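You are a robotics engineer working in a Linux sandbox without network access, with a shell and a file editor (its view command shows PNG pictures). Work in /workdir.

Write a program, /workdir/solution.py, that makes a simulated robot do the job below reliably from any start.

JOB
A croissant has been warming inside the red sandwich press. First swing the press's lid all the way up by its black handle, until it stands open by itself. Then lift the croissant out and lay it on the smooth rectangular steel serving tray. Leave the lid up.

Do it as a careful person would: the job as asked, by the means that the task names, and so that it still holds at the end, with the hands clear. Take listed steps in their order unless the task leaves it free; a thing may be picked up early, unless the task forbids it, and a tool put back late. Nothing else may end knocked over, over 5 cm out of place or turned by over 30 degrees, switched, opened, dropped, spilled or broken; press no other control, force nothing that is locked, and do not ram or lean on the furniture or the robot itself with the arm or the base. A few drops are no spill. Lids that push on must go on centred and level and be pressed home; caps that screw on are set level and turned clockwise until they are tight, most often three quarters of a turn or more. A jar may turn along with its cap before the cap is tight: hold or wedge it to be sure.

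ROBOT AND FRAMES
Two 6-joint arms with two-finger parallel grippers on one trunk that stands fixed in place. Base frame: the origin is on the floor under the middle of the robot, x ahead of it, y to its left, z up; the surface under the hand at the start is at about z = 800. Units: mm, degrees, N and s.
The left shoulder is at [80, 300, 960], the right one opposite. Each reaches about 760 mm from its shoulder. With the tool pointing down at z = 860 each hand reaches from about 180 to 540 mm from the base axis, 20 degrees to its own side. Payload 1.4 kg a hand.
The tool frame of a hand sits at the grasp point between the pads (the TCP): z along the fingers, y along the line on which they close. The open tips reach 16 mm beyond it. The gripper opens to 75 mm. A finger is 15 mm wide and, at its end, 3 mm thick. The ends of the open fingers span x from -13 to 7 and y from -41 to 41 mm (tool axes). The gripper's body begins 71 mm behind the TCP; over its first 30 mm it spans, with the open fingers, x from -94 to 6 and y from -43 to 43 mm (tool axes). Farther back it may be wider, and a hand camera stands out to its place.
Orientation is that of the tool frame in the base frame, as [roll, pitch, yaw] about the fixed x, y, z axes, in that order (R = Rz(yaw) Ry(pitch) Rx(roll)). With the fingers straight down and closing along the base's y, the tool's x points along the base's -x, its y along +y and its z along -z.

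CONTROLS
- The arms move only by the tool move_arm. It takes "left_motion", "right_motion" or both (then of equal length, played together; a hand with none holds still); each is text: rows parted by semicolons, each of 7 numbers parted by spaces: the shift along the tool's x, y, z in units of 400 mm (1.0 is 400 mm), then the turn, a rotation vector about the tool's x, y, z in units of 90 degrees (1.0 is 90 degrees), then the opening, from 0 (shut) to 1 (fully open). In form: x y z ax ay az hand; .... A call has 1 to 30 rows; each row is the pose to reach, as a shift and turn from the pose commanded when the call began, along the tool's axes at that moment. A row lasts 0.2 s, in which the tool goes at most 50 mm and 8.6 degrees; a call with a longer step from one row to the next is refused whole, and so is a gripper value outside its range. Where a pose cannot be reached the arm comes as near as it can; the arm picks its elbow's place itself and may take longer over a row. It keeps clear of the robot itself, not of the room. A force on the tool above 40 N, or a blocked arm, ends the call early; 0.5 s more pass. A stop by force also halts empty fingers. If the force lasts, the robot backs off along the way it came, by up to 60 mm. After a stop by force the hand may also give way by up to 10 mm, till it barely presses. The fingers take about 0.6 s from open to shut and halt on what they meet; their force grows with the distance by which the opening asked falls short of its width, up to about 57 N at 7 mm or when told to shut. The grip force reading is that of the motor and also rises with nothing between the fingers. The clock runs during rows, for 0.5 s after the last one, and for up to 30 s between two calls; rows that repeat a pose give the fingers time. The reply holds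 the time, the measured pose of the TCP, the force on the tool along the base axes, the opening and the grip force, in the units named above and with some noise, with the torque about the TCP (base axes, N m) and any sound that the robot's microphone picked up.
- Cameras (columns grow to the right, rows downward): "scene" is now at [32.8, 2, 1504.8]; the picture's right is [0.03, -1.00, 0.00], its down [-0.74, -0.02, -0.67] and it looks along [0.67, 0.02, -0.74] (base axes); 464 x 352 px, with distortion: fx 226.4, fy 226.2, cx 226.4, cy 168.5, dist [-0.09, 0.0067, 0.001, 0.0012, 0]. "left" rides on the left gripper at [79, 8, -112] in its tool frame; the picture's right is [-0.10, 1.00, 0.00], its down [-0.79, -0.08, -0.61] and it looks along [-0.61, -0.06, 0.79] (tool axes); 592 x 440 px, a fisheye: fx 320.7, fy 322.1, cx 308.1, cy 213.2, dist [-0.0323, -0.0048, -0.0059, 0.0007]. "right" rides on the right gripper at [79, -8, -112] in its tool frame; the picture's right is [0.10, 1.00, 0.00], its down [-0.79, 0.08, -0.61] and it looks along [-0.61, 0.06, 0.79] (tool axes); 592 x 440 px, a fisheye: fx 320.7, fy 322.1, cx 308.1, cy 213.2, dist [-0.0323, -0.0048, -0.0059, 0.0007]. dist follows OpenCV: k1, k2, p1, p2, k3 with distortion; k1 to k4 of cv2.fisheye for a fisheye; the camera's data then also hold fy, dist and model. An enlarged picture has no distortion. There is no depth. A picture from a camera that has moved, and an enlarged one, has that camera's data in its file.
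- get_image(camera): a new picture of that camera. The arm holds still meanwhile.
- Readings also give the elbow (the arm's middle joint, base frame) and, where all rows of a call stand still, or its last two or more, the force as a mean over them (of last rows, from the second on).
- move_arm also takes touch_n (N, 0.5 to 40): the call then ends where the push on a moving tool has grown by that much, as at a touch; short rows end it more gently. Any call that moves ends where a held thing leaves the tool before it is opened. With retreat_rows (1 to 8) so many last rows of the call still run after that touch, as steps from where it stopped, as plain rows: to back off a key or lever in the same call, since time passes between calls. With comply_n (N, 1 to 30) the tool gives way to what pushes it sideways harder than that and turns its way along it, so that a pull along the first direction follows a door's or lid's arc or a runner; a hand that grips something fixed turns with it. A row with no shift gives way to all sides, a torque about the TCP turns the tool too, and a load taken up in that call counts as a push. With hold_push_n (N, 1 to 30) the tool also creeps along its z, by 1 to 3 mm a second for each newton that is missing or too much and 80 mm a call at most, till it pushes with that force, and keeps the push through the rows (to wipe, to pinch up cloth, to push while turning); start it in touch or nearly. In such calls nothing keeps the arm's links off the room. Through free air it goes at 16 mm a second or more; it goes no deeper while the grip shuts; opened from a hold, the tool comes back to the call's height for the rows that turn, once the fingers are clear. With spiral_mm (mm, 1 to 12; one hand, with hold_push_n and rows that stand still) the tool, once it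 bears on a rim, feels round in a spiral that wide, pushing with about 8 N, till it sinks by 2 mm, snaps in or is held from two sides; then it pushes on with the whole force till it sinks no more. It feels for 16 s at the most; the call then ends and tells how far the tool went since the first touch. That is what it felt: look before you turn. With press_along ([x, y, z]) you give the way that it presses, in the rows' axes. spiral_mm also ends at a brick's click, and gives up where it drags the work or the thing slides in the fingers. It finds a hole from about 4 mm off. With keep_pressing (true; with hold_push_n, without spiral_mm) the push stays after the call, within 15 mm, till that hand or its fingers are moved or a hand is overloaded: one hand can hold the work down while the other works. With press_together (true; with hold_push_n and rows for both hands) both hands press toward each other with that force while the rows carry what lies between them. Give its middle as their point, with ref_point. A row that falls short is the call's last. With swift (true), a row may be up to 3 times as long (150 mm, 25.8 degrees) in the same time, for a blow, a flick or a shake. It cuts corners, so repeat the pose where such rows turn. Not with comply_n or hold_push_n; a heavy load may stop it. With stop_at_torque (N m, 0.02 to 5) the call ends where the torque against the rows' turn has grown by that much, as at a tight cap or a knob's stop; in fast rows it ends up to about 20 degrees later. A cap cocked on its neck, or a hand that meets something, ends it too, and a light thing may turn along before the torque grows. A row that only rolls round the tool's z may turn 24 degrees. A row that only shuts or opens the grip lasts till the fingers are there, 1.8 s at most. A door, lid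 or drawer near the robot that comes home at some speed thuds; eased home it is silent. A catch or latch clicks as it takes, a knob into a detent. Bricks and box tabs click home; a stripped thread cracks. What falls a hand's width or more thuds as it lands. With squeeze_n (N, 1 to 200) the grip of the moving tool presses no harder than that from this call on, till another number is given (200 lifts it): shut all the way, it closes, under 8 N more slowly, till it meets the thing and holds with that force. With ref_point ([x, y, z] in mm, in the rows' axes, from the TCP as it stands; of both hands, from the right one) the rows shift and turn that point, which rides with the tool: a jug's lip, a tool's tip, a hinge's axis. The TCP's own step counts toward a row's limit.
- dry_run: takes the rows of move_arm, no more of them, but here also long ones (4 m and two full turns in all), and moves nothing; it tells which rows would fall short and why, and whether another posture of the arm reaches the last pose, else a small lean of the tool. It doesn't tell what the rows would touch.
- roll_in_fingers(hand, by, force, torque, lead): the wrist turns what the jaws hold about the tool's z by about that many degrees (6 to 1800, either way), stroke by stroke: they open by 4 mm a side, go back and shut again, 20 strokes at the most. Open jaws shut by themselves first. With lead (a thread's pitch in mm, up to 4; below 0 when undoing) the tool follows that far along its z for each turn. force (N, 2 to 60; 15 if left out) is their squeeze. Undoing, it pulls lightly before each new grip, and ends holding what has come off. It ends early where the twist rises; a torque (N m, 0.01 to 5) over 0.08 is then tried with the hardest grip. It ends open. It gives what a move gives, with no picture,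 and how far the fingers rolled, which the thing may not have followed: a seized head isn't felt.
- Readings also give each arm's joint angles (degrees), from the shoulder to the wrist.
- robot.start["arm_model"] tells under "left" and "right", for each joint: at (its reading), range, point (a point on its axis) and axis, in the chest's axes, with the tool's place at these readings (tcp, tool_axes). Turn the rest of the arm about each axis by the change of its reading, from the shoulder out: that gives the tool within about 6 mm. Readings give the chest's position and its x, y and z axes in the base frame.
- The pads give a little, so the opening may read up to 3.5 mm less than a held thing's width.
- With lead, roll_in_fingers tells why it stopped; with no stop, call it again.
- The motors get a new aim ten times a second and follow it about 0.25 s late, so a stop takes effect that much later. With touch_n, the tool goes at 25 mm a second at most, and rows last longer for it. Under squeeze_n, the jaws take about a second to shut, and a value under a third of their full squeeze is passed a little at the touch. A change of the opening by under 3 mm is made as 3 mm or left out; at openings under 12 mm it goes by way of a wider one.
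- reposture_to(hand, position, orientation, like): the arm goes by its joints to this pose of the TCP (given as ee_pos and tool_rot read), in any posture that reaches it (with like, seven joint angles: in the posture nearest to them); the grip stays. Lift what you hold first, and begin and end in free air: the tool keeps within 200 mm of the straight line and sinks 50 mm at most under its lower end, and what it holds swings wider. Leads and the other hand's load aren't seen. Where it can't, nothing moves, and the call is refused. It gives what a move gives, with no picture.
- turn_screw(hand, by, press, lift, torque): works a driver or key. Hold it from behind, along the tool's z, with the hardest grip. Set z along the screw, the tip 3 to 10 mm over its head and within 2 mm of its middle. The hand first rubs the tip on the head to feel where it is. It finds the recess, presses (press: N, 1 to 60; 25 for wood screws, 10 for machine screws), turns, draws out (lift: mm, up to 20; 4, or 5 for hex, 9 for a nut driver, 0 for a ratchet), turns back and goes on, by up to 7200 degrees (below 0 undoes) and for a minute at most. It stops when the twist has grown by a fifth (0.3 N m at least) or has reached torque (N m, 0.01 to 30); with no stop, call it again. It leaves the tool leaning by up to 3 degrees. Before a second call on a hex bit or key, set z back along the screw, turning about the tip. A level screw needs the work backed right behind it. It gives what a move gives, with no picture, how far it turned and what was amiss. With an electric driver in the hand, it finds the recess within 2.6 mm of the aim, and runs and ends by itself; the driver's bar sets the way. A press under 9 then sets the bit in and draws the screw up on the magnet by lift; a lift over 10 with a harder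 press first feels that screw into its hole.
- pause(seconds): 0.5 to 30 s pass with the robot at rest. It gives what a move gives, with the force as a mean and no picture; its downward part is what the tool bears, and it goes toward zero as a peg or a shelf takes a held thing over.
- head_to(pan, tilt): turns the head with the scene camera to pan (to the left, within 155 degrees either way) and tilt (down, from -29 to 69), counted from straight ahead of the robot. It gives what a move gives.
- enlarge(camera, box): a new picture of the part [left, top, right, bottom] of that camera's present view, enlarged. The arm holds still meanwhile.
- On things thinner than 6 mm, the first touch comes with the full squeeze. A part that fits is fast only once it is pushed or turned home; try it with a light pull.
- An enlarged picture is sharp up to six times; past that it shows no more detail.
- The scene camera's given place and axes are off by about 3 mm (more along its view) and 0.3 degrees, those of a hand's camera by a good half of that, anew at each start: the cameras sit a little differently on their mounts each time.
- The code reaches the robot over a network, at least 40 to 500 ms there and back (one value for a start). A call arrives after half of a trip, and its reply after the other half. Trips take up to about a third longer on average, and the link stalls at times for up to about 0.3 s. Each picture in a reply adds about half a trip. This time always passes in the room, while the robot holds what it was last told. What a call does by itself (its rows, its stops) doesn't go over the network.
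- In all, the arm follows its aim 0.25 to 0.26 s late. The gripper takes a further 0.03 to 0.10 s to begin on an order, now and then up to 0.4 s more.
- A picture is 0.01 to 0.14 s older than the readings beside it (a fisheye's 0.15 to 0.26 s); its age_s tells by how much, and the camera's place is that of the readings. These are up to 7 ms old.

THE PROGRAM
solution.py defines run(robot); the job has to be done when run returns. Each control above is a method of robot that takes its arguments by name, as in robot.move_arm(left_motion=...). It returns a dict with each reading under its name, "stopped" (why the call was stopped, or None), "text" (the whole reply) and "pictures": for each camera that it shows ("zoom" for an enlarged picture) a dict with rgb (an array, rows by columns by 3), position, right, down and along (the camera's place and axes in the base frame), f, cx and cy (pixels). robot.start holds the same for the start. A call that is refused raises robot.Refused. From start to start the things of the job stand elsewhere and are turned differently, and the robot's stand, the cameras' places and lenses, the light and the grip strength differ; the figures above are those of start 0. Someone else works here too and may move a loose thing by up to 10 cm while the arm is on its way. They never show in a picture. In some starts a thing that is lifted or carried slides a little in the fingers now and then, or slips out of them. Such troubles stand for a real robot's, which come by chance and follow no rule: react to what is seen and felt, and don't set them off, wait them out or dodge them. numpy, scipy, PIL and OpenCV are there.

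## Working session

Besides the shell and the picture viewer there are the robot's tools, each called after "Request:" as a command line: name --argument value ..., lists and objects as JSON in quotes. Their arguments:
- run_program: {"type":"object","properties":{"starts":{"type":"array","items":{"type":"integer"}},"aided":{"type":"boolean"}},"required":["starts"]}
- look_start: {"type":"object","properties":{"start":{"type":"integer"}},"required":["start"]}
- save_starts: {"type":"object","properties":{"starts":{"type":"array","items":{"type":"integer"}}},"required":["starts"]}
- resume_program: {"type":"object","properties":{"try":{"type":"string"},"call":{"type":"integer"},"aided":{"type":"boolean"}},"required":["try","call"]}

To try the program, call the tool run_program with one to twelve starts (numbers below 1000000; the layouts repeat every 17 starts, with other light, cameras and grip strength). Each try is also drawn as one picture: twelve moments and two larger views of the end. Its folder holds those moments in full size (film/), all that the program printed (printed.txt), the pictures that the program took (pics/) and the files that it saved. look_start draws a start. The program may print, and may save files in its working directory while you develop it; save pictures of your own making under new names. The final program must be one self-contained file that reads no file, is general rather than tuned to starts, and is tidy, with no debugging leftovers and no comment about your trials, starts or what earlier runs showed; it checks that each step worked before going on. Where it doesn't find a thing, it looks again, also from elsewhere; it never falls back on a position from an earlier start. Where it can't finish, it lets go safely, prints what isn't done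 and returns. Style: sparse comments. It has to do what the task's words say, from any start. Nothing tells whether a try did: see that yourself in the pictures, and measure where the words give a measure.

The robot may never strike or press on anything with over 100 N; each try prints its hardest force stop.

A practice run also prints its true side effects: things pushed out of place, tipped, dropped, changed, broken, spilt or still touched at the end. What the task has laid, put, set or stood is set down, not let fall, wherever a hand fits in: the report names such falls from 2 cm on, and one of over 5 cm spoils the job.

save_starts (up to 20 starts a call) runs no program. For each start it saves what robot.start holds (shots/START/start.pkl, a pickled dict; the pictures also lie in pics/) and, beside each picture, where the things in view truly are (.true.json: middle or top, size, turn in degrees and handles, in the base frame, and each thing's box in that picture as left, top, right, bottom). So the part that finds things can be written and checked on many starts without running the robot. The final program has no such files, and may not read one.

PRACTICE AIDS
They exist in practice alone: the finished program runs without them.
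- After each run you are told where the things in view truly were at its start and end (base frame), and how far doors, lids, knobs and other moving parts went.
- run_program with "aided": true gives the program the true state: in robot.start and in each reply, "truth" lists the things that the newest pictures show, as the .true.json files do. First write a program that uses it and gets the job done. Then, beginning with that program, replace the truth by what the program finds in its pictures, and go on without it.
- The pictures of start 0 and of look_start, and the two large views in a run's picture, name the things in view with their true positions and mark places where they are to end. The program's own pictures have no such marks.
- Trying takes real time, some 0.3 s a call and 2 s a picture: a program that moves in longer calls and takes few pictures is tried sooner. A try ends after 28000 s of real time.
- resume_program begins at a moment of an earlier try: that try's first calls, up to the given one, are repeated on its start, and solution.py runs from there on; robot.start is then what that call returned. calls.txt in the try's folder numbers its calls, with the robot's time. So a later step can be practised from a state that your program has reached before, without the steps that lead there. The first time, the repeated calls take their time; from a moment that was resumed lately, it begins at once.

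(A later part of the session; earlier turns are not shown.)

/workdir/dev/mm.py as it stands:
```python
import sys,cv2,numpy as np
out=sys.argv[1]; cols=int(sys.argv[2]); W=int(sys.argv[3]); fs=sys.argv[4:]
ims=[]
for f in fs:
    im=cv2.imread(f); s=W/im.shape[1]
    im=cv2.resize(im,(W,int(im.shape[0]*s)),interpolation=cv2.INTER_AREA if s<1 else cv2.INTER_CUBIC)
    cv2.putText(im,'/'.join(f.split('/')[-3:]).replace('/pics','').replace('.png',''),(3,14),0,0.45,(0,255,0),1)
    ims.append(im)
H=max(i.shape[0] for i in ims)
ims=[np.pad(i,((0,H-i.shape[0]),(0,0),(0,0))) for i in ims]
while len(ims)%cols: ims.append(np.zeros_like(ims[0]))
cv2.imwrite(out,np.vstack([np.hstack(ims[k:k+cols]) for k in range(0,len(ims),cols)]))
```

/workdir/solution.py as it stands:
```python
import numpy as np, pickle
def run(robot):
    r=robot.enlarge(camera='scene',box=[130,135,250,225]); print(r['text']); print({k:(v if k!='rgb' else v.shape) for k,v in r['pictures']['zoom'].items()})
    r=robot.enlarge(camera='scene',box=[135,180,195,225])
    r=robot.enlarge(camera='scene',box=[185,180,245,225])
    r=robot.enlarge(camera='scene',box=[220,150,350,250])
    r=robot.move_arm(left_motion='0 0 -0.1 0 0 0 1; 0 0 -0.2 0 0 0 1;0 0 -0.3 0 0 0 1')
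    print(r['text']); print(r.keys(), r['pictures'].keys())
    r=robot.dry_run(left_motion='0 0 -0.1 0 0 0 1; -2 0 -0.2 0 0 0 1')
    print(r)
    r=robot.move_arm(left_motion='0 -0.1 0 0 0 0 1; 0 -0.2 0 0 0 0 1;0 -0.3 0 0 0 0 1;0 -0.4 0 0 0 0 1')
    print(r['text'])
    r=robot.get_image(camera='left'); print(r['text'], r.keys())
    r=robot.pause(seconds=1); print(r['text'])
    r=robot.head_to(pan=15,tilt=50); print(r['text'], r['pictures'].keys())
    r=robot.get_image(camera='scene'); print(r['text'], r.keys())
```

View /workdir/dev/a.png

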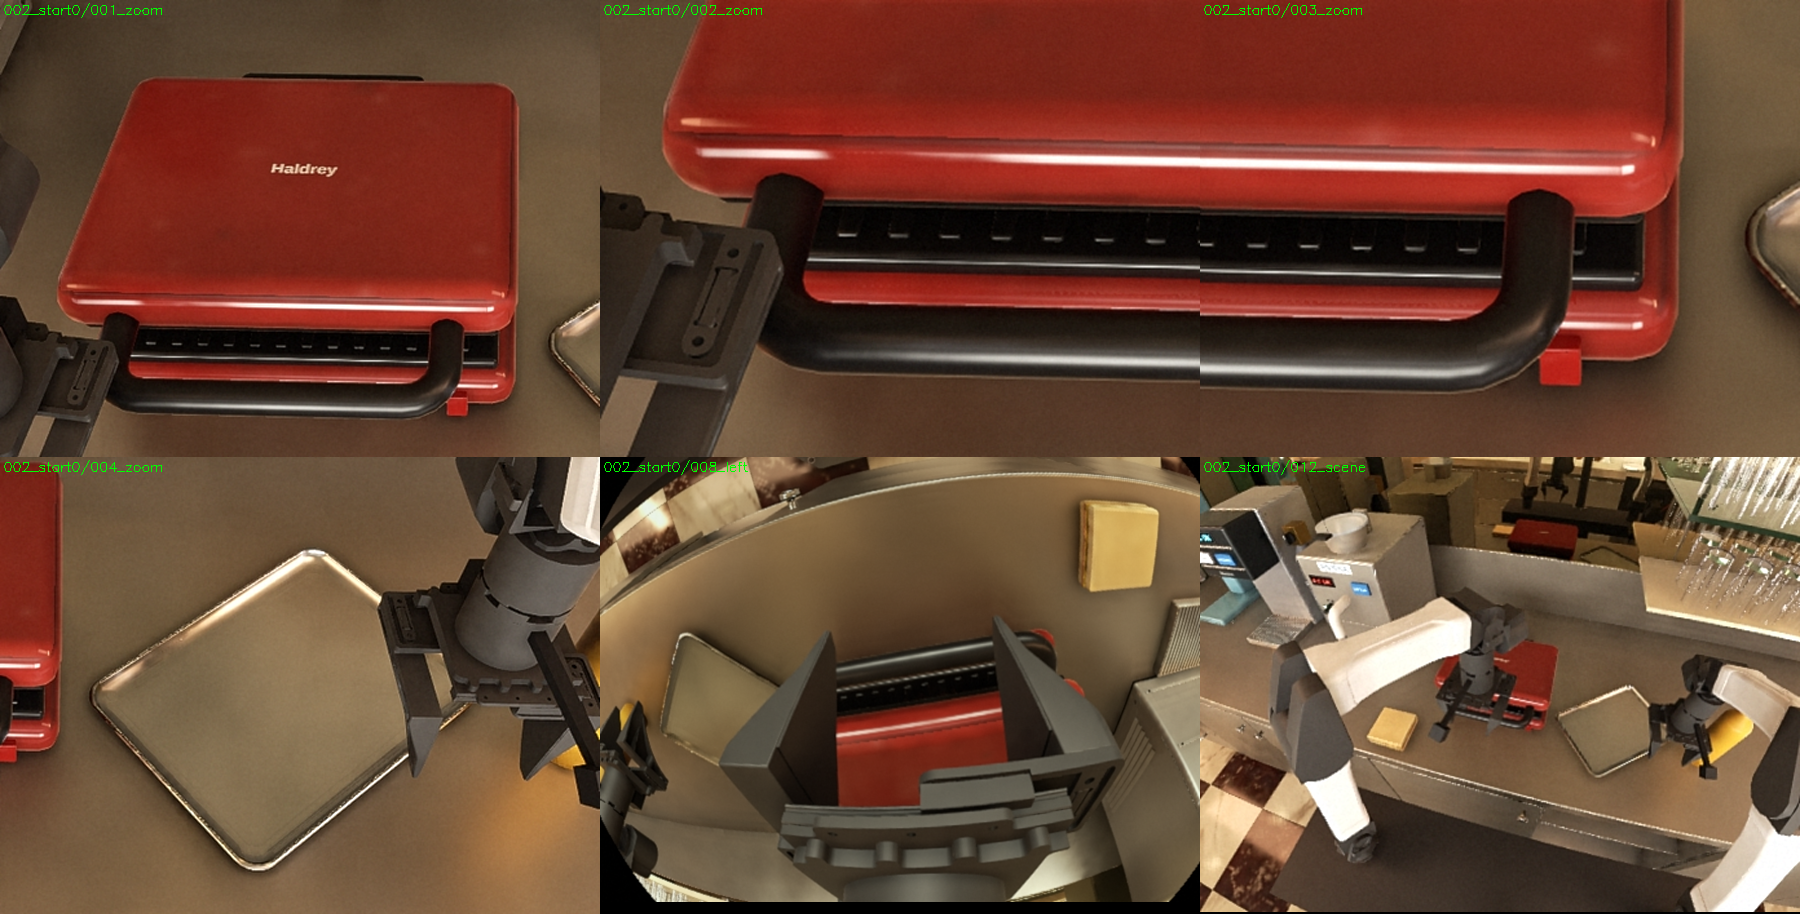

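View /workdir/runs/002_start0/film.png

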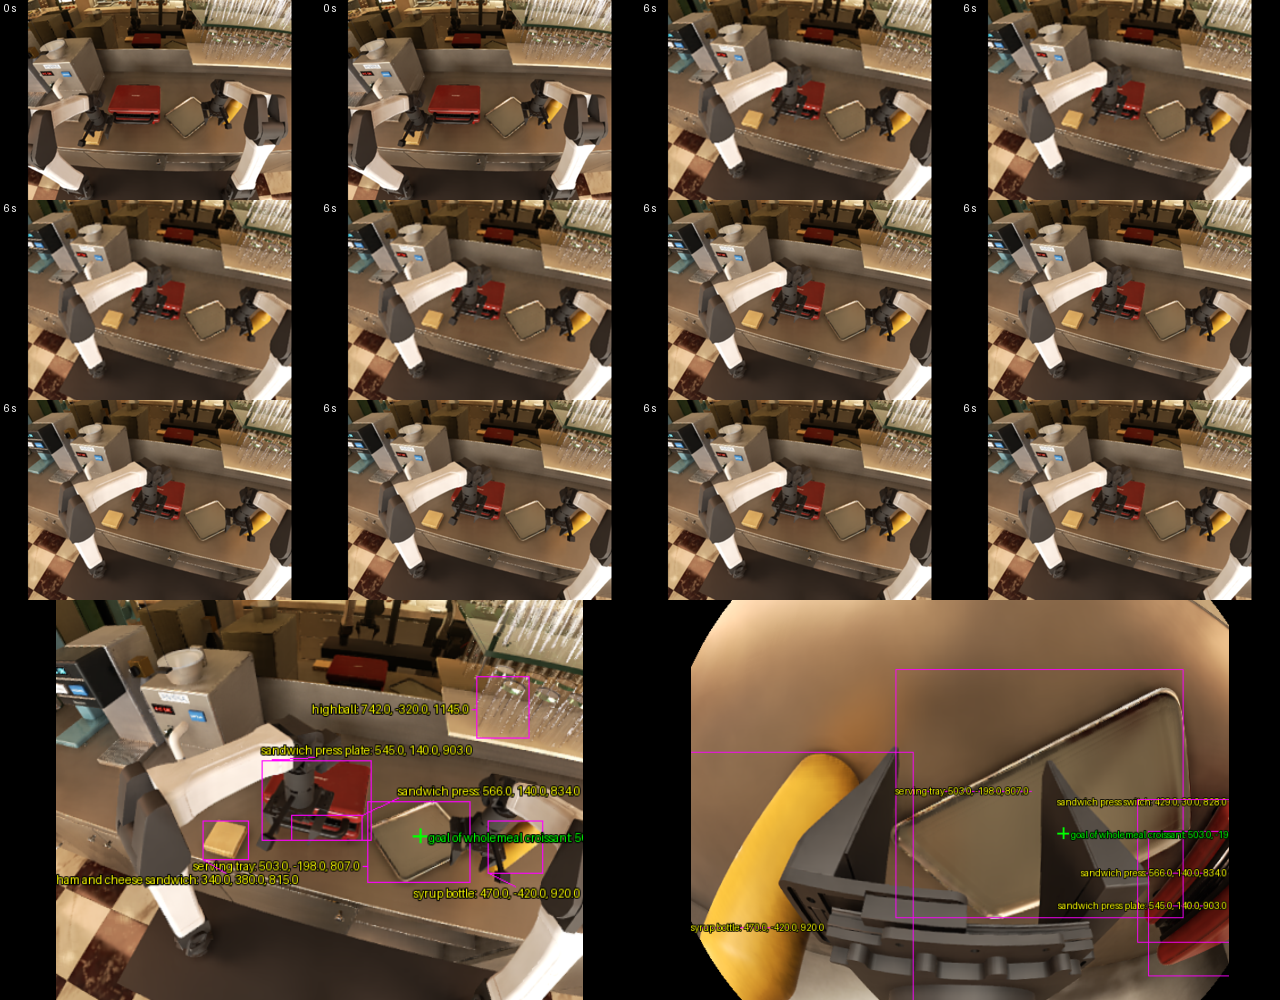

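```bash
cd /workdir; cat > dev/kin.py <<'E'
import numpy as np, pickle
from scipy.spatial.transform import Rotation as Rot
from scipy.optimize import least_squares
S=pickle.load(open('/workdir/shots/0/start.pkl','rb'))
class Arm:
    def __init__(s,side,start=S):
        m=start['arm_model'][side]; s.idx=[0,1,3,4,5,6]
        s.at=np.array(m['at'])[s.idx]; s.rng=np.array(m['range'])[s.idx]
        s.pt=np.array(m['point'])[s.idx]+[0,0,960]; s.ax=np.array(m['axis'])[s.idx]
        s.ax/=np.linalg.norm(s.ax,axis=1)[:,None]
        s.tcp=np.array(m['tcp'])+[0,0,960]; s.R=np.array(m['tool_axes']).T
    def fk(s,q,pts=False):
        R=np.eye(3);t=np.zeros(3);P=[]
        for i in range(6):
            P.append(R@s.pt[i]+t)
            r=Rot.from_rotvec(s.ax[i]*np.radians(q[i]-s.at[i])).as_matrix()
            t=t+R@(s.pt[i]-r@s.pt[i]); R=R@r
        if pts: return R@s.tcp+t,R@s.R,np.array(P)
        return R@s.tcp+t,R@s.R
    def ik(s,p,R,q0=None,w=3):
        q0=s.at if q0 is None else q0
        def f(q):
            a,B=s.fk(q); return np.r_[a-p,w*np.degrees(Rot.from_matrix(B@R.T).as_rotvec())]
        r=least_squares(f,np.clip(q0,s.rng[:,0]+.01,s.rng[:,1]-.01),bounds=(s.rng[:,0],s.rng[:,1]))
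        return r.x,np.linalg.norm(r.fun[:3]),np.linalg.norm(r.fun[3:])/w
def tool(pitch,yaw=0,roll=0):
    # pitch: 0 = level forward, 90 = down
    D=np.diag([-1.,1,-1])
    return Rot.from_euler('z',yaw,degrees=True).as_matrix()@Rot.from_euler('y',pitch-90,degrees=True).as_matrix()@D@Rot.from_euler('z',roll,degrees=True).as_matrix()
E
cat > dev/k1.py <<'E'
from kin import *
np.set_printoptions(precision=0,suppress=True,linewidth=200)
A=Arm('left')
print(A.fk([29.4,12.7,84.8,81.9,89.9,28.6]))
for (px,py) in [(683,190),(733,140),(733,90)]:
  for roll in (90,-90):
    print('pivot',px,py,'roll',roll)
    for ang in (4.3,20,40,60,80,90,100):
        a=np.radians(ang+2.75); p=np.array([px-301.3*np.cos(a),py+50,871+301.3*np.sin(a)])
        ok=[]
        for pitch in range(-40,91,10):
            q,e,eo=A.ik(p,tool(pitch,0,roll),np.array([0,30,90,0,90,roll]))
            if e<1 and eo<1: ok.append(pitch)
        print(ang,p,ok)
E
cd dev; python3 k1.py
```

```text
(array([ 305.,  138., 1004.]), array([[-1.,  0.,  0.],
       [ 0.,  1., -0.],
       [-0., -0., -1.]]))
pivot 683 190 roll 90
4.3 [384. 240. 908.] []
20 [405. 240. 988.] []
40 [ 462.  240. 1076.] []
60 [ 545.  240. 1139.] []
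80 [ 645.  240. 1170.] []
90 [ 697.  240. 1172.] []
100 [ 749.  240. 1165.] []
pivot 683 190 roll -90
4.3 [384. 240. 908.] [20, 30, 40, 50, 60, 70, 80, 90]
20 [405. 240. 988.] [0, 10, 20, 30, 40, 50, 60, 70, 80, 90]
40 [ 462.  240. 1076.] [-10, 0, 10, 20, 30, 40, 50, 60, 70]
60 [ 545.  240. 1139.] [-20, -10, 0, 10, 20, 30, 40, 50]
80 [ 645.  240. 1170.] [-40, -30, -20, -10, 0, 10, 20, 30]
90 [ 697.  240. 1172.] [-40, -30, -20, -10, 0, 10, 20]
100 [ 749.  240. 1165.] [-40, -30, -20, -10, 0, 10]
pivot 733 140 roll 90
4.3 [434. 190. 908.] []
20 [455. 190. 988.] []
40 [ 512.  190. 1076.] []
60 [ 595.  190. 1139.] []
80 [ 695.  190. 1170.] []
90 [ 747.  190. 1172.] []
100 [ 799.  190. 1165.] []
pivot 733 140 roll -90
4.3 [434. 190. 908.] [10, 20, 30, 40, 50, 60, 70, 80, 90]
20 [455. 190. 988.] [0, 10, 20, 30, 40, 50, 60, 70, 80, 90]
40 [ 512.  190. 1076.] [-10, 0, 10, 20, 30, 40, 50, 60, 70]
60 [ 595.  190. 1139.] [-30, -20, -10, 0, 10, 20, 30, 40, 50]
80 [ 695.  190. 1170.] [-40, -30, -20, -10, 0, 10, 20]
90 [ 747.  190. 1172.] [-40, -30, -20, -10, 0, 10]
100 [ 799.  190. 1165.] [-20, -10]
pivot 733 90 roll 90
4.3 [434. 140. 908.] []
20 [455. 140. 988.] []
40 [ 512.  140. 1076.] []
60 [ 595.  140. 1139.] []
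80 [ 695.  140. 1170.] []
90 [ 747.  140. 1172.] []
100 [ 799.  140. 1165.] []
pivot 733 90 roll -90
4.3 [434. 140. 908.] [10, 20, 30, 40, 50, 60, 70, 80, 90]
20 [455. 140. 988.] [0, 10, 20, 30, 40, 50, 60, 70, 80, 90]
40 [ 512.  140. 1076.] [-10, 0, 10, 20, 30, 40, 50, 60, 70]
60 [ 595.  140. 1139.] [-30, -20, -10, 0, 10, 20, 30, 40]
80 [ 695.  140. 1170.] [-40, -30, -20, -10, 0, 10, 20]
90 [ 747.  140. 1172.] [-40, -30, -20, -10, 0, 10]
100 [ 799.  140. 1165.] []
```

```bash
cd /workdir; cat > dev/lib0.py <<'E'
import numpy as np, pickle, cv2
from scipy.spatial.transform import Rotation as Rot
np.set_printoptions(precision=1,suppress=True,linewidth=200)
def rot(axis,deg): return Rot.from_euler(axis,deg,degrees=True).as_matrix()
def tool(pitch,yaw=0,roll=0,swing=0):
    return rot('z',yaw)@rot('y',pitch-90)@np.diag([-1.,1,-1])@rot('z',roll)@rot('y',swing)
class Hand:
    def __init__(s,robot,side):
        s.robot=robot; s.side=side; s.read(robot.start); s.cp,s.cR=s.p.copy(),s.R.copy(); s.g=s.width/75
    def read(s,r):
        s.last=r; n=s.side
        s.p=np.array(r[n+'_ee_pos']); s.R=rot('xyz',r[n+'_tool_rot']); s.width=r[n+'_grip_width']; s.F=np.array(r[n+'_contact_force']); s.q=np.array(r[n+'_joint angles'])
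    def go(s,poses,g=None,step=40,turn=7,hold=0,tag='',**kw):
        if g is not None: s.g=g
        rows=[];p0,R0=s.cp,s.cR
        for p,R in poses:
            p=np.array(p,float)
            v=Rot.from_matrix(R0.T@R).as_rotvec()
            n=int(max(1,np.ceil(np.linalg.norm(p-p0)/step),np.ceil(np.degrees(np.linalg.norm(v))/turn)))
            rows+=[(p0+(p-p0)*k/n,R0@Rot.from_rotvec(v*k/n).as_matrix()) for k in range(1,n+1)]
            p0,R0=p,R
        rows+=[(p0,R0)]*hold
        for i in range(0,len(rows),30):
            ch=rows[i:i+30]
            t=';'.join(' '.join('%.5f'%x for x in [*(s.cR.T@(p-s.cp)/400),*(Rot.from_matrix(s.cR.T@R).as_rotvec(degrees=True)/90),s.g]) for p,R in ch)
            r=s.robot.move_arm(**{s.side+'_motion':t},**kw); s.read(r)
            s.cp,s.cR=ch[-1]
            print(tag,'t',r['time'],'cmd',s.cp,'err',s.p-s.cp,'rot',Rot.from_matrix(s.R@s.cR.T).as_rotvec(degrees=True),'F',s.F,'T',r[s.side+'_wrist_torque'],'w',s.width,r[s.side+'_grasp_force'],'q',s.q[[0,1,3,4,5,6]].round(),r['stopped'],{k:v for k,v in r.items() if 'sound' in k or 'short' in k or 'hear' in k})
            if r['stopped']:
                print(r['text'][:300]); s.cp,s.cR=s.p.copy(),s.R.copy(); break
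        return r
def truth(r,name):
    for t in r.get('truth',[]):
        if t['name']==name: return t
E
cat > dev/e1.py <<'E'
def run(robot):
    L=Hand(robot,'left')
    t=truth(robot.start,'sandwich press plate'); piv=np.array(t['pivot'],float)
    def arc(a,dy=40): 
        a=np.radians(a+2.75); return piv+[-301.3*np.cos(a),dy,301.3*np.sin(a)]
    R=tool(30,0,-90); h=arc(4.3)
    L.go([(L.cp+[0,0,70],L.cR)])
    L.go([(h-60*R[:,2]+[0,0,20],R),(h-60*R[:,2],R)],g=0.7)
    robot.get_image(camera='left'); robot.get_image(camera='scene')
    L.go([(h+8*R[:,2],R)],step=20)
    robot.get_image(camera='left'); robot.enlarge(camera='scene',box=[110,135,250,240])
    L.go([],g=0,hold=2,squeeze_n=20)
    robot.get_image(camera='left')
    pit=lambda a: np.interp(a,[0,50,70,85,100],[30,30,20,5,-10])
    prev=4.3
    for a in (10,20,30,45,60,70,80,90,95,100):
        ps=[]
        for b in np.linspace(prev,a,int(np.ceil((a-prev)/3))+1)[1:]:
            R=tool(pit(b),0,-90); ps.append((arc(b)+8*R[:,2],R))
        L.go(ps,tag=str(a)); prev=a
        r=robot.get_image(camera='left'); t=truth(r,'sandwich press plate')
        if t: print('   lid',t['now'],t['handles'],t['pivot'],'bar in tool',L.R.T@(np.array(t['handles'][0])+[0,40,0]-L.p))
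    robot.get_image(camera='scene')
    L.go([],g=0.6,hold=2)
    L.go([(L.cp-90*L.cR[:,2],L.cR)])
    L.go([([330,330,1000],tool(70,0,0))])
    r=robot.get_image(camera='scene'); print(r['truth'])
    robot.enlarge(camera='scene',box=[110,115,250,220])
E
cat dev/lib0.py dev/e1.py > solution.py
```

```text
(no output)
```

Request:
run_program --starts '[0]' --aided true

```text
start 0: the program ran to its end; ended at 33 s after 35 calls; force stops 0; side effects: none; picture: runs/003_start0/film.png
truly, at the start (base frame, mm): sandwich press plate middle [545.0, 140.0, 903.0], turned to 4.3 degrees (shut 0.0, open 100.0); serving tray middle [503.0, -198.0, 807.0], turned -142.0 degrees; ham and cheese sandwich middle [340.0, 380.0, 815.0]; syrup bottle middle [470.0, -420.0, 920.0], turned -180.0 degrees; sandwich press switch middle [429.0, 30.0, 828.0], turned to -7.0 degrees (shut -7.0, open 7.0); sandwich press middle [566.0, 140.0, 834.0], turned -90.0 degrees; cream key middle [565.0, 515.0, 1085.0], slid to -0.0 (shut 0.0, open 4.0); power switch of the cream whipper middle [559.0, 645.0, 1000.0], turned to 90.0 degrees (shut 0.0, open 90.0); highball middle [742.0, -320.0, 1145.0], turned -105.0 degrees
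truly, at the end (base frame, mm): sandwich press plate middle [731.0, 139.0, 1006.0], turned to 100.0 degrees (shut 0.0, open 100.0); wholemeal croissant middle [520.0, 142.0, 873.0]; serving tray middle [503.0, -198.0, 807.0], turned -142.0 degrees; syrup bottle middle [470.0, -420.0, 920.0], turned -180.0 degrees; ham and cheese sandwich middle [340.0, 380.0, 815.0]; sandwich press switch middle [429.0, 33.0, 828.0], turned to -7.0 degrees (shut -7.0, open 7.0); sandwich press middle [567.0, 141.0, 834.0], turned -91.0 degrees; highball middle [742.0, -320.0, 1145.0], turned -105.0 degrees
truly, parts that move: sandwich press plate turns from 0 (shut) to 100 (open) degrees: 4.3 at the start, 3.6 to 100 on the way, 100 at the end; sandwich press switch turns from -7 (shut) to 7 (open) degrees: -7 at the start, -7 to -7 on the way, -7 at the end; cream key slides from 0 (shut) to 4 (open) mm: -0 at the start, -0 to -0 on the way, -0 at the end; power switch of the cream whipper turns from 0 (shut) to 90 (open) degrees: 90 at the start, 90 to 90 on the way, 90 at the end; cream well lid turns from 0 (shut) to 88 (open) degrees: -0 at the start, -0 to -0 on the way, -0 at the end
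2.0]] [685.0, 139.0, 871.0] bar in tool [  4.3   4.9 -26.9]
95 t 24.8 cmd [ 731.6  180.  1170.2] err [-3.3  4.6  7.9] rot [-2.8 -0.   1.3] F [-10.1   1.   -1.2] T [-0.36, 0.19, 0.1] w 18.9 16.2 q [  9.  38.  69. -22. 100.  92.] None {}
   lid 90.4 [[701.0, 139.0, 1172.0]] [685.0, 139.0, 871.0] bar in tool [  4.7   3.9 -27.9]
100 t 25.9 cmd [ 757.4  180.  1166.3] err [-4.   4.4 11.7] rot [-2.8 -0.7  1.1] F [-10.6   1.2  -0.9] T [-0.4, 0.18, 0.04] w 18.9 16.3 q [  8.  46.  60. -27. 100.  91.] None {}
   lid 95.3 [[727.0, 139.0, 1170.0]] [685.0, 139.0, 871.0] bar in tool [  4.5   3.2 -27.6]
 t 27.3 cmd [ 757.4  180.  1166.3] err [-3.7  1.7  9.9] rot [-0.8 -0.8  0.4] F [-3.2  0.4  1. ] T [-0.1, 0.0, 0.06] w 44.8 0.1 q [  8.  46.  60. -27.  99.  89.] None {}
 t 28.5 cmd [ 668.7  180.  1150.6] err [ 4.5  0.9 -8.6] rot [-0.2  1.  -0.2] F [10.4 -2.   0.1] T [-0.03, 0.14, -0.04] w 44.8 0.1 q [  9.  28.  96. -43.  99.  89.] None {}
 t 32.5 cmd [ 330.  330. 1000.] err [4.  1.  0.8] rot [-0.7 -0.3  0.4] F [5.5 0.7 2.7] T [0.01, -0.06, 0.08] w 44.8 0.0 q [ -7.  -8. 107.  61.  87.  -6.] None {}
[{'name': 'sandwich press plate', 'centre': [731.0, 139.0, 1006.0], 'handles': [[751.0, 138.0, 1165.0]], 'moves': 'turns', 'axis': [0.01, 1.0, 0.0], 'pivot': [685.0, 139.0, 871.0], 'now': 100.0, 'shut_open': [0.0, 100.0]}, {'name': 'wholemeal croissant', 'centre': [520.0, 142.0, 873.0], 'corners': [[490.0, 86.0, 863.0], [546.0, 109.0, 874.0], [547.0, 173.0, 874.0], [493.0, 199.0, 863.0]], 'top_z': 891.0}, {'name': 'serving tray', 'centre': [503.0, -198.0, 807.0], 'size': [200.0, 280.0, 14.0], 'yaw': -142.0, 'tilt': 0, 'foot_top_z': [800.0, 814.0]}, {'name': 'syrup bottle', 'centre': [470.0, -420.0, 920.0], 'size': [66.0, 66.0, 240.0], 'yaw': -180.0, 'tilt': 0, 'foot_top_z': [800.0, 1040.0]}, {'name':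 'ham and cheese sandwich', 'centre': [340.0, 380.0, 815.0], 'corners': [[292.0, 331.0, 808.0], [388.0, 331.0, 823.0], [388.0, 428.0, 822.0], [292.0, 429.0, 823.0]], 'top_z': 831.0}, {'name': 'sandwich press switch', 'centre': [429.0, 33.0, 828.0], 'handles': [[427.0, 33.0, 821.0]], 'moves': 'turns', 'axis': [-0.01, -1.0, 0.0], 'pivot': [431.0, 33.0, 828.0], 'now': -7.0, 'shut_open': [-7.0, 7.0]}, {'name': 'sandwich press', 'centre': [567.0, 141.0, 834.0], 'size': [300.0, 263.0, 67.0], 'yaw': -91.0, 'tilt': 0, 'foot_top_z': [800.0, 867.0]}, {'name': 'highball', 'centre': [742.0, -320.0, 1145.0], 'size': [66.0, 66.0, 140.0], 'yaw': -105.0, 'tilt': 180, 'foot_top_z': [1075.0, 1215.0]}]
```

```bash
cd /workdir; head -24 runs/003_start0/printed.txt | cut -c1-220; ls runs/003_start0/pics/*.png | wc -l; P=runs/003_start0/pics; ls $P/*.png | xargs -n1 basename | tr '\n' ' '
```

```text
 t 1.0 cmd [306.3 299.7 955.2] err [-0.7 -1.2 -3.3] rot [ 0.   0.8 -0.2] F [-0.2  0.8 -3.5] T [0.01, -0.05, -0.06] w 75.0 0.1 q [  1.   5. 106.  70.  90.  -0.] None {}
 t 5.1 cmd [332. 180. 938.] err [-0.7  1.   2.3] rot [-0.2 -0.1 -0.2] F [-1.5  0.6  3.4] T [0.04, 0.13, -0.03] w 53.0 0.2 q [ 30. -39. 166.  -4. 116. 106.] None {}
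 t 6.7 cmd [390.9 180.  904. ] err [-3.5  0.9 -1.6] rot [-0.   0.4  0.1] F [-4.  -0.1  0.6] T [0.02, 0.07, 0.07] w 53.0 0.0 q [ 22. -10. 164. -32. 109. 102.] None {}
 t 10.2 cmd [390.9 180.  904. ] err [-0.4  0.2  1.3] rot [-1.7 -0.2  0.8] F [-1.9 -1.4  4.3] T [-0.21, 0.29, 0.53] w 22.2 16.9 q [ 22.  -9. 164. -33. 109. 103.] None {}
10 t 11.3 cmd [396.1 180.  933.5] err [ -3.5  -0.6 -13.5] rot [-1.5  2.2  0.8] F [ 3.2 -0.7 -7.9] T [-0.65, -0.26, -0.06] w 22.2 16.3 q [ 22. -14. 159. -21. 108. 104.] None {}
   lid 6.3 [[386.0, 140.0, 918.0]] [683.0, 140.0, 871.0] bar in tool [-0.7  5.2 -4.5]
20 t 13.1 cmd [412.1 180.  983.5] err [-12.2   1.  -32.4] rot [-1.   6.   1.1] F [ 1.9 -3.  -9.7] T [-0.52, -0.09, 0.49] w 22.6 18.4 q [ 20. -18. 150.  -4. 107. 104.] None {}
   lid 12.3 [[392.0, 140.0, 949.0]] [683.0, 140.0, 871.0] bar in tool [ 0.8  6.4 -5.2]
30 t 14.6 cmd [ 436.5  180.  1030. ] err [-24.3   1.3 -44.3] rot [-0.3  9.3  0.4] F [-9.  -1.1 -6.8] T [-0.39, 0.19, 0.71] w 23.0 21.9 q [ 19. -18. 138.  11. 104. 102.] None {}
   lid 19.3 [[404.0, 140.0, 984.0]] [683.0, 140.0, 871.0] bar in tool [ 1.2  6.5 -5.3]
45 t 16.9 cmd [ 487.3  180.  1090. ] err [-12.6   4.1 -17.4] rot [-0.6  4.7  1.7] F [-7.9  0.4 -2.4] T [-0.32, 0.06, 0.43] w 21.8 16.6 q [ 15. -10. 116.  20. 104. 100.] None {}
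   lid 39.5 [[462.0, 142.0, 1074.0]] [685.0, 139.0, 871.0] bar in tool [  1.7   6.1 -11.3]
60 t 18.6 cmd [ 552.3  180.  1135.5] err [-6.7  3.1 -9.5] rot [-1.7  2.7  2.2] F [-5.2  0.6  0. ] T [-0.33, 0.29, 0.45] w 20.6 16.0 q [ 13.   2.  99.  18. 103.  98.] None {}
   lid 56.0 [[528.0, 141.0, 1129.0]] [685.0, 139.0, 871.0] bar in tool [  1.5   5.6 -17. ]
70 t 20.1 cmd [ 601.2  180.  1156. ] err [-5.5  4.7 -6.8] rot [-2.1  2.3  2.3] F [-9.9  0.1 -3.7] T [-0.4, 0.25, 0.59] w 20.0 16.8 q [ 11.  10.  89.  14. 102.  97.] None {}
   lid 65.9 [[575.0, 141.0, 1152.0]] [685.0, 139.0, 871.0] bar in tool [  3.    5.4 -20.3]
80 t 21.6 cmd [ 652.9  180.  1168.5] err [-3.5  4.2 -1.8] rot [-2.3  1.2  2.1] F [-6.9  0.3 -1.9] T [-0.44, 0.29, 0.29] w 19.5 15.9 q [ 10.  19.  84.  -2. 102.  95.] None {}
   lid 75.9 [[625.0, 140.0, 1167.0]] [685.0, 139.0, 871.0] bar in tool [  3.3   4.6 -24.1]
90 t 23.6 cmd [ 705.5  180.  1172. ] err [-2.7  4.3  4.6] rot [-2.7  0.2  1.6] F [-6.   1.2 -1.5] T [-0.39, 0.14, 0.05] w 19.0 16.8 q [  9.  31.  76. -16. 101.  93.] None {}
   lid 85.7 [[676.0, 139.0, 1172.0]] [685.0, 139.0, 871.0] bar in tool [  4.3   4.9 -26.9]
95 t 24.8 cmd [ 731.6  180.  1170.2] err [-3.3  4.6  7.9] rot [-2.8 -0.   1.3] F [-10.1   1.   -1.2] T [-0.36, 0.19, 0.1] w 18.9 16.2 q [  9.  38.  69. -22. 100.  92.] None {}
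   lid 90.4 [[701.0, 139.0, 1172.0]] [685.0, 139.0, 871.0] bar in tool [  4.7   3.9 -27.9]
100 t 25.9 cmd [ 757.4  180.  1166.3] err [-4.   4.4 11.7] rot [-2.8 -0.7  1.1] F [-10.6   1.2  -0.9] T [-0.4, 0.18, 0.04] w 18.9 16.3 q [  8.  46.  60. -27. 100.  91.] None {}
   lid 95.3 [[727.0, 139.0, 1170.0]] [685.0, 139.0, 871.0] bar in tool [  4.5   3.2 -27.6]
21
000_left.png 000_right.png 000_scene.png 004_left.png 005_scene.png 007_left.png 008_zoom.png 010_left.png 013_left.png 015_left.png 017_left.png 020_left.png 022_left.png 024_left.png 026_left.png 029_left.png 031_left.png 033_left.png 034_scene.png 039_scene.png 040_zoom.png 
```

```bash
cd /workdir; P=runs/003_start0/pics; python3 dev/mm.py dev/a.png 3 560 $P/004_left.png $P/007_left.png $P/008_zoom.png $P/017_left.png $P/024_left.png $P/033_left.png $P/034_scene.png $P/039_scene.png $P/040_zoom.png
```

```text
(no output)
```

View /workdir/dev/a.png

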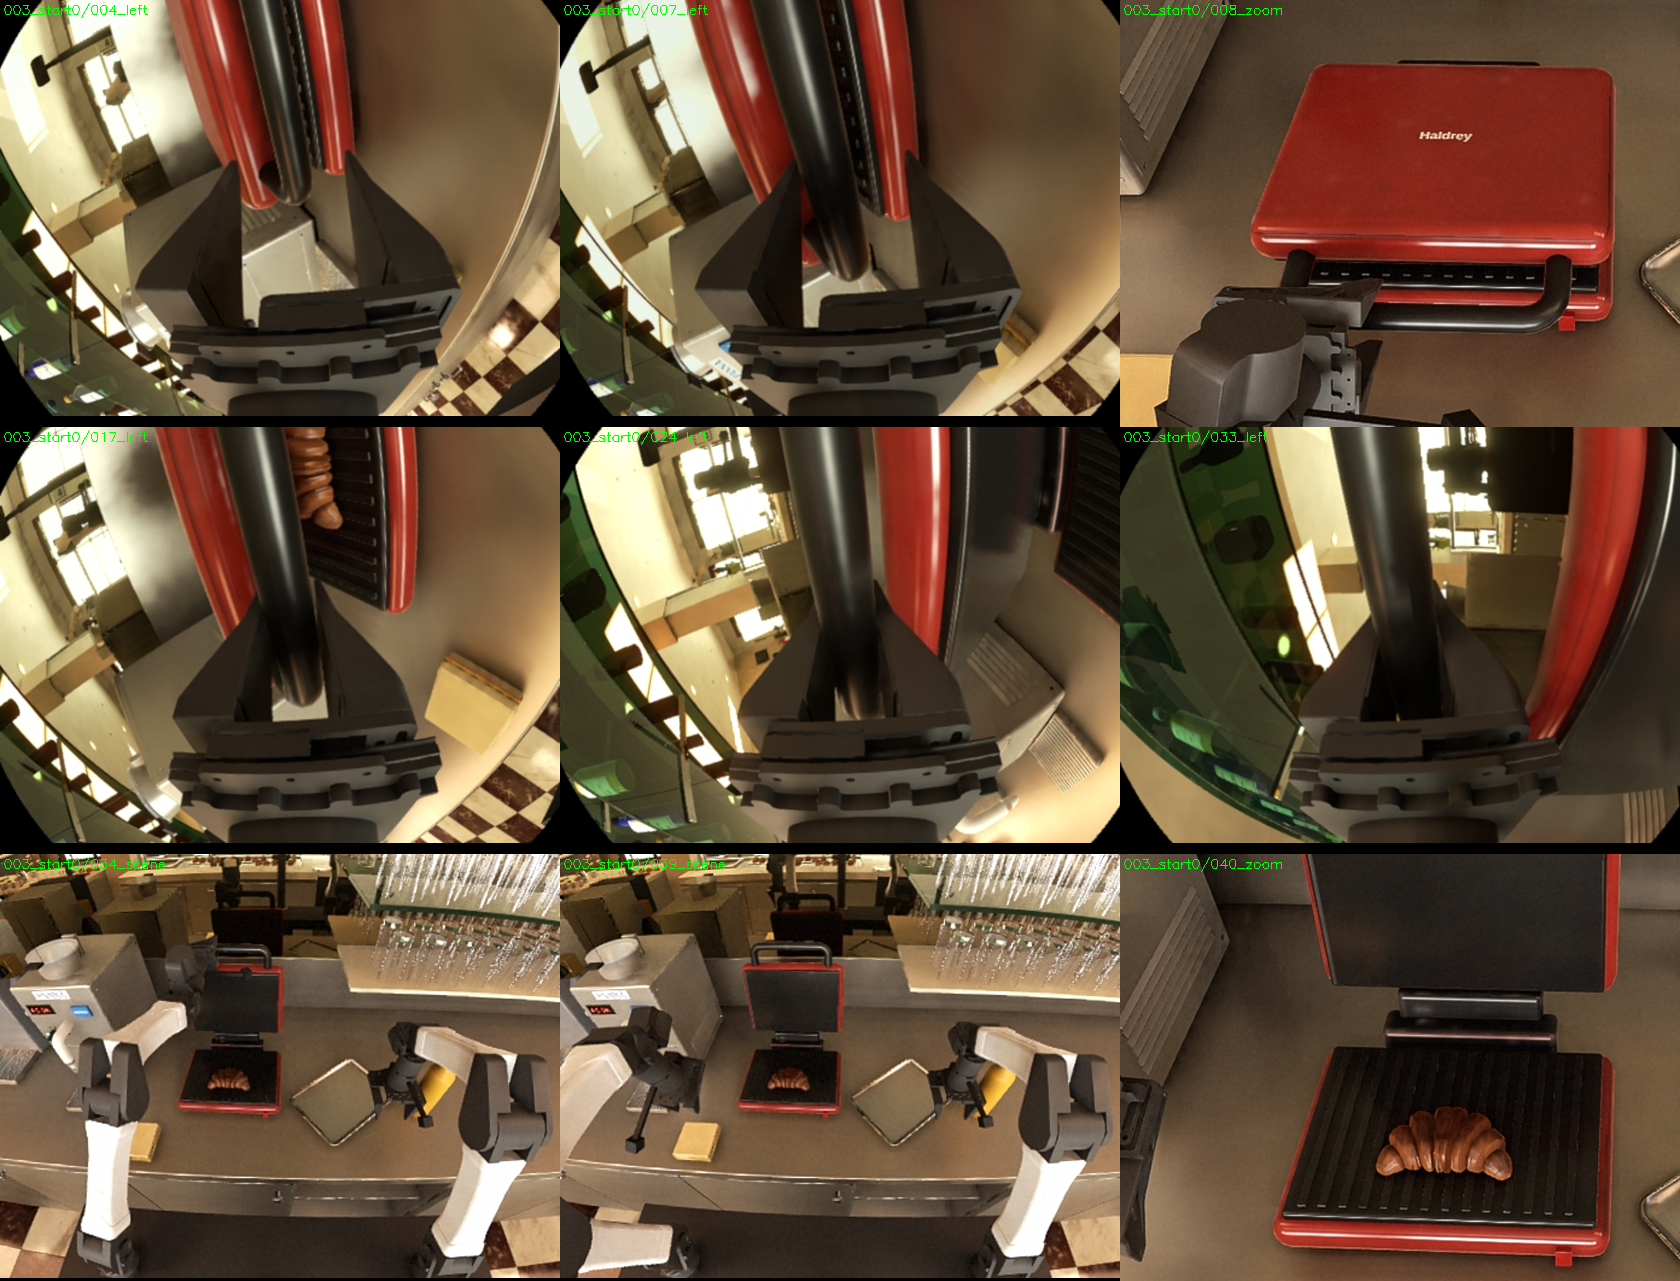

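```bash
cd /workdir; cat > dev/e2.py <<'E'
def run(robot):
    L=Hand(robot,'left')
    t=truth(robot.start,'sandwich press plate'); piv=np.array(t['pivot'],float)
    tx=truth(robot.start,'serving tray')['centre'][0]
    end={448:78,455:84,497:90,539:96,442:72}.get(int(tx),96)
    def arc(a,dy=40): 
        a=np.radians(a+2.75); return piv+[-301.3*np.cos(a),dy,301.3*np.sin(a)]
    def look():
        r=robot.get_image(camera='scene'); t=truth(r,'sandwich press plate')
        if t: print('   lid',t['now'],t['pivot'],'bar in tool',L.R.T@(np.array(t['handles'][0])+[0,40,0]-L.p))
    R=tool(30,0,-90); h=arc(4.3)
    L.go([(L.cp+[0,0,70],L.cR)])
    L.go([(h-60*R[:,2]+[0,0,20],R),(h-60*R[:,2],R)],g=0.7)
    L.go([(h+15*R[:,2]+[0,0,3],R)],step=20)
    L.go([],g=0,hold=2,squeeze_n=20)
    look()
    pit=lambda a: np.interp(a,[0,50,70,85,100],[30,30,18,3,-12])
    prev=4.3
    for a in list(range(10,end,8))+[end,end]:
        gam=np.interp(a,[0,50,80],[0.85,0.8,0.5])
        b0=L.cp-L.p; w0=Rot.from_matrix(L.cR@L.R.T).as_rotvec()
        R=tool(pit(a),0,-90)
        L.go([(arc(a)+15*R[:,2]+gam*b0,Rot.from_rotvec(gam*w0).as_matrix()@R)],tag=str(a),step=15,turn=3); prev=a
        look()
    L.go([],g=0.5,hold=2)
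    look()
    robot.pause(seconds=2); look()
    L.go([(L.cp-70*L.cR[:,2],L.cR)],step=15)
    look()
    L.go([([330,330,1000],tool(70,0,0))])
    look()
E
cat dev/lib0.py dev/e2.py > solution.py
```

```text
(no output)
```

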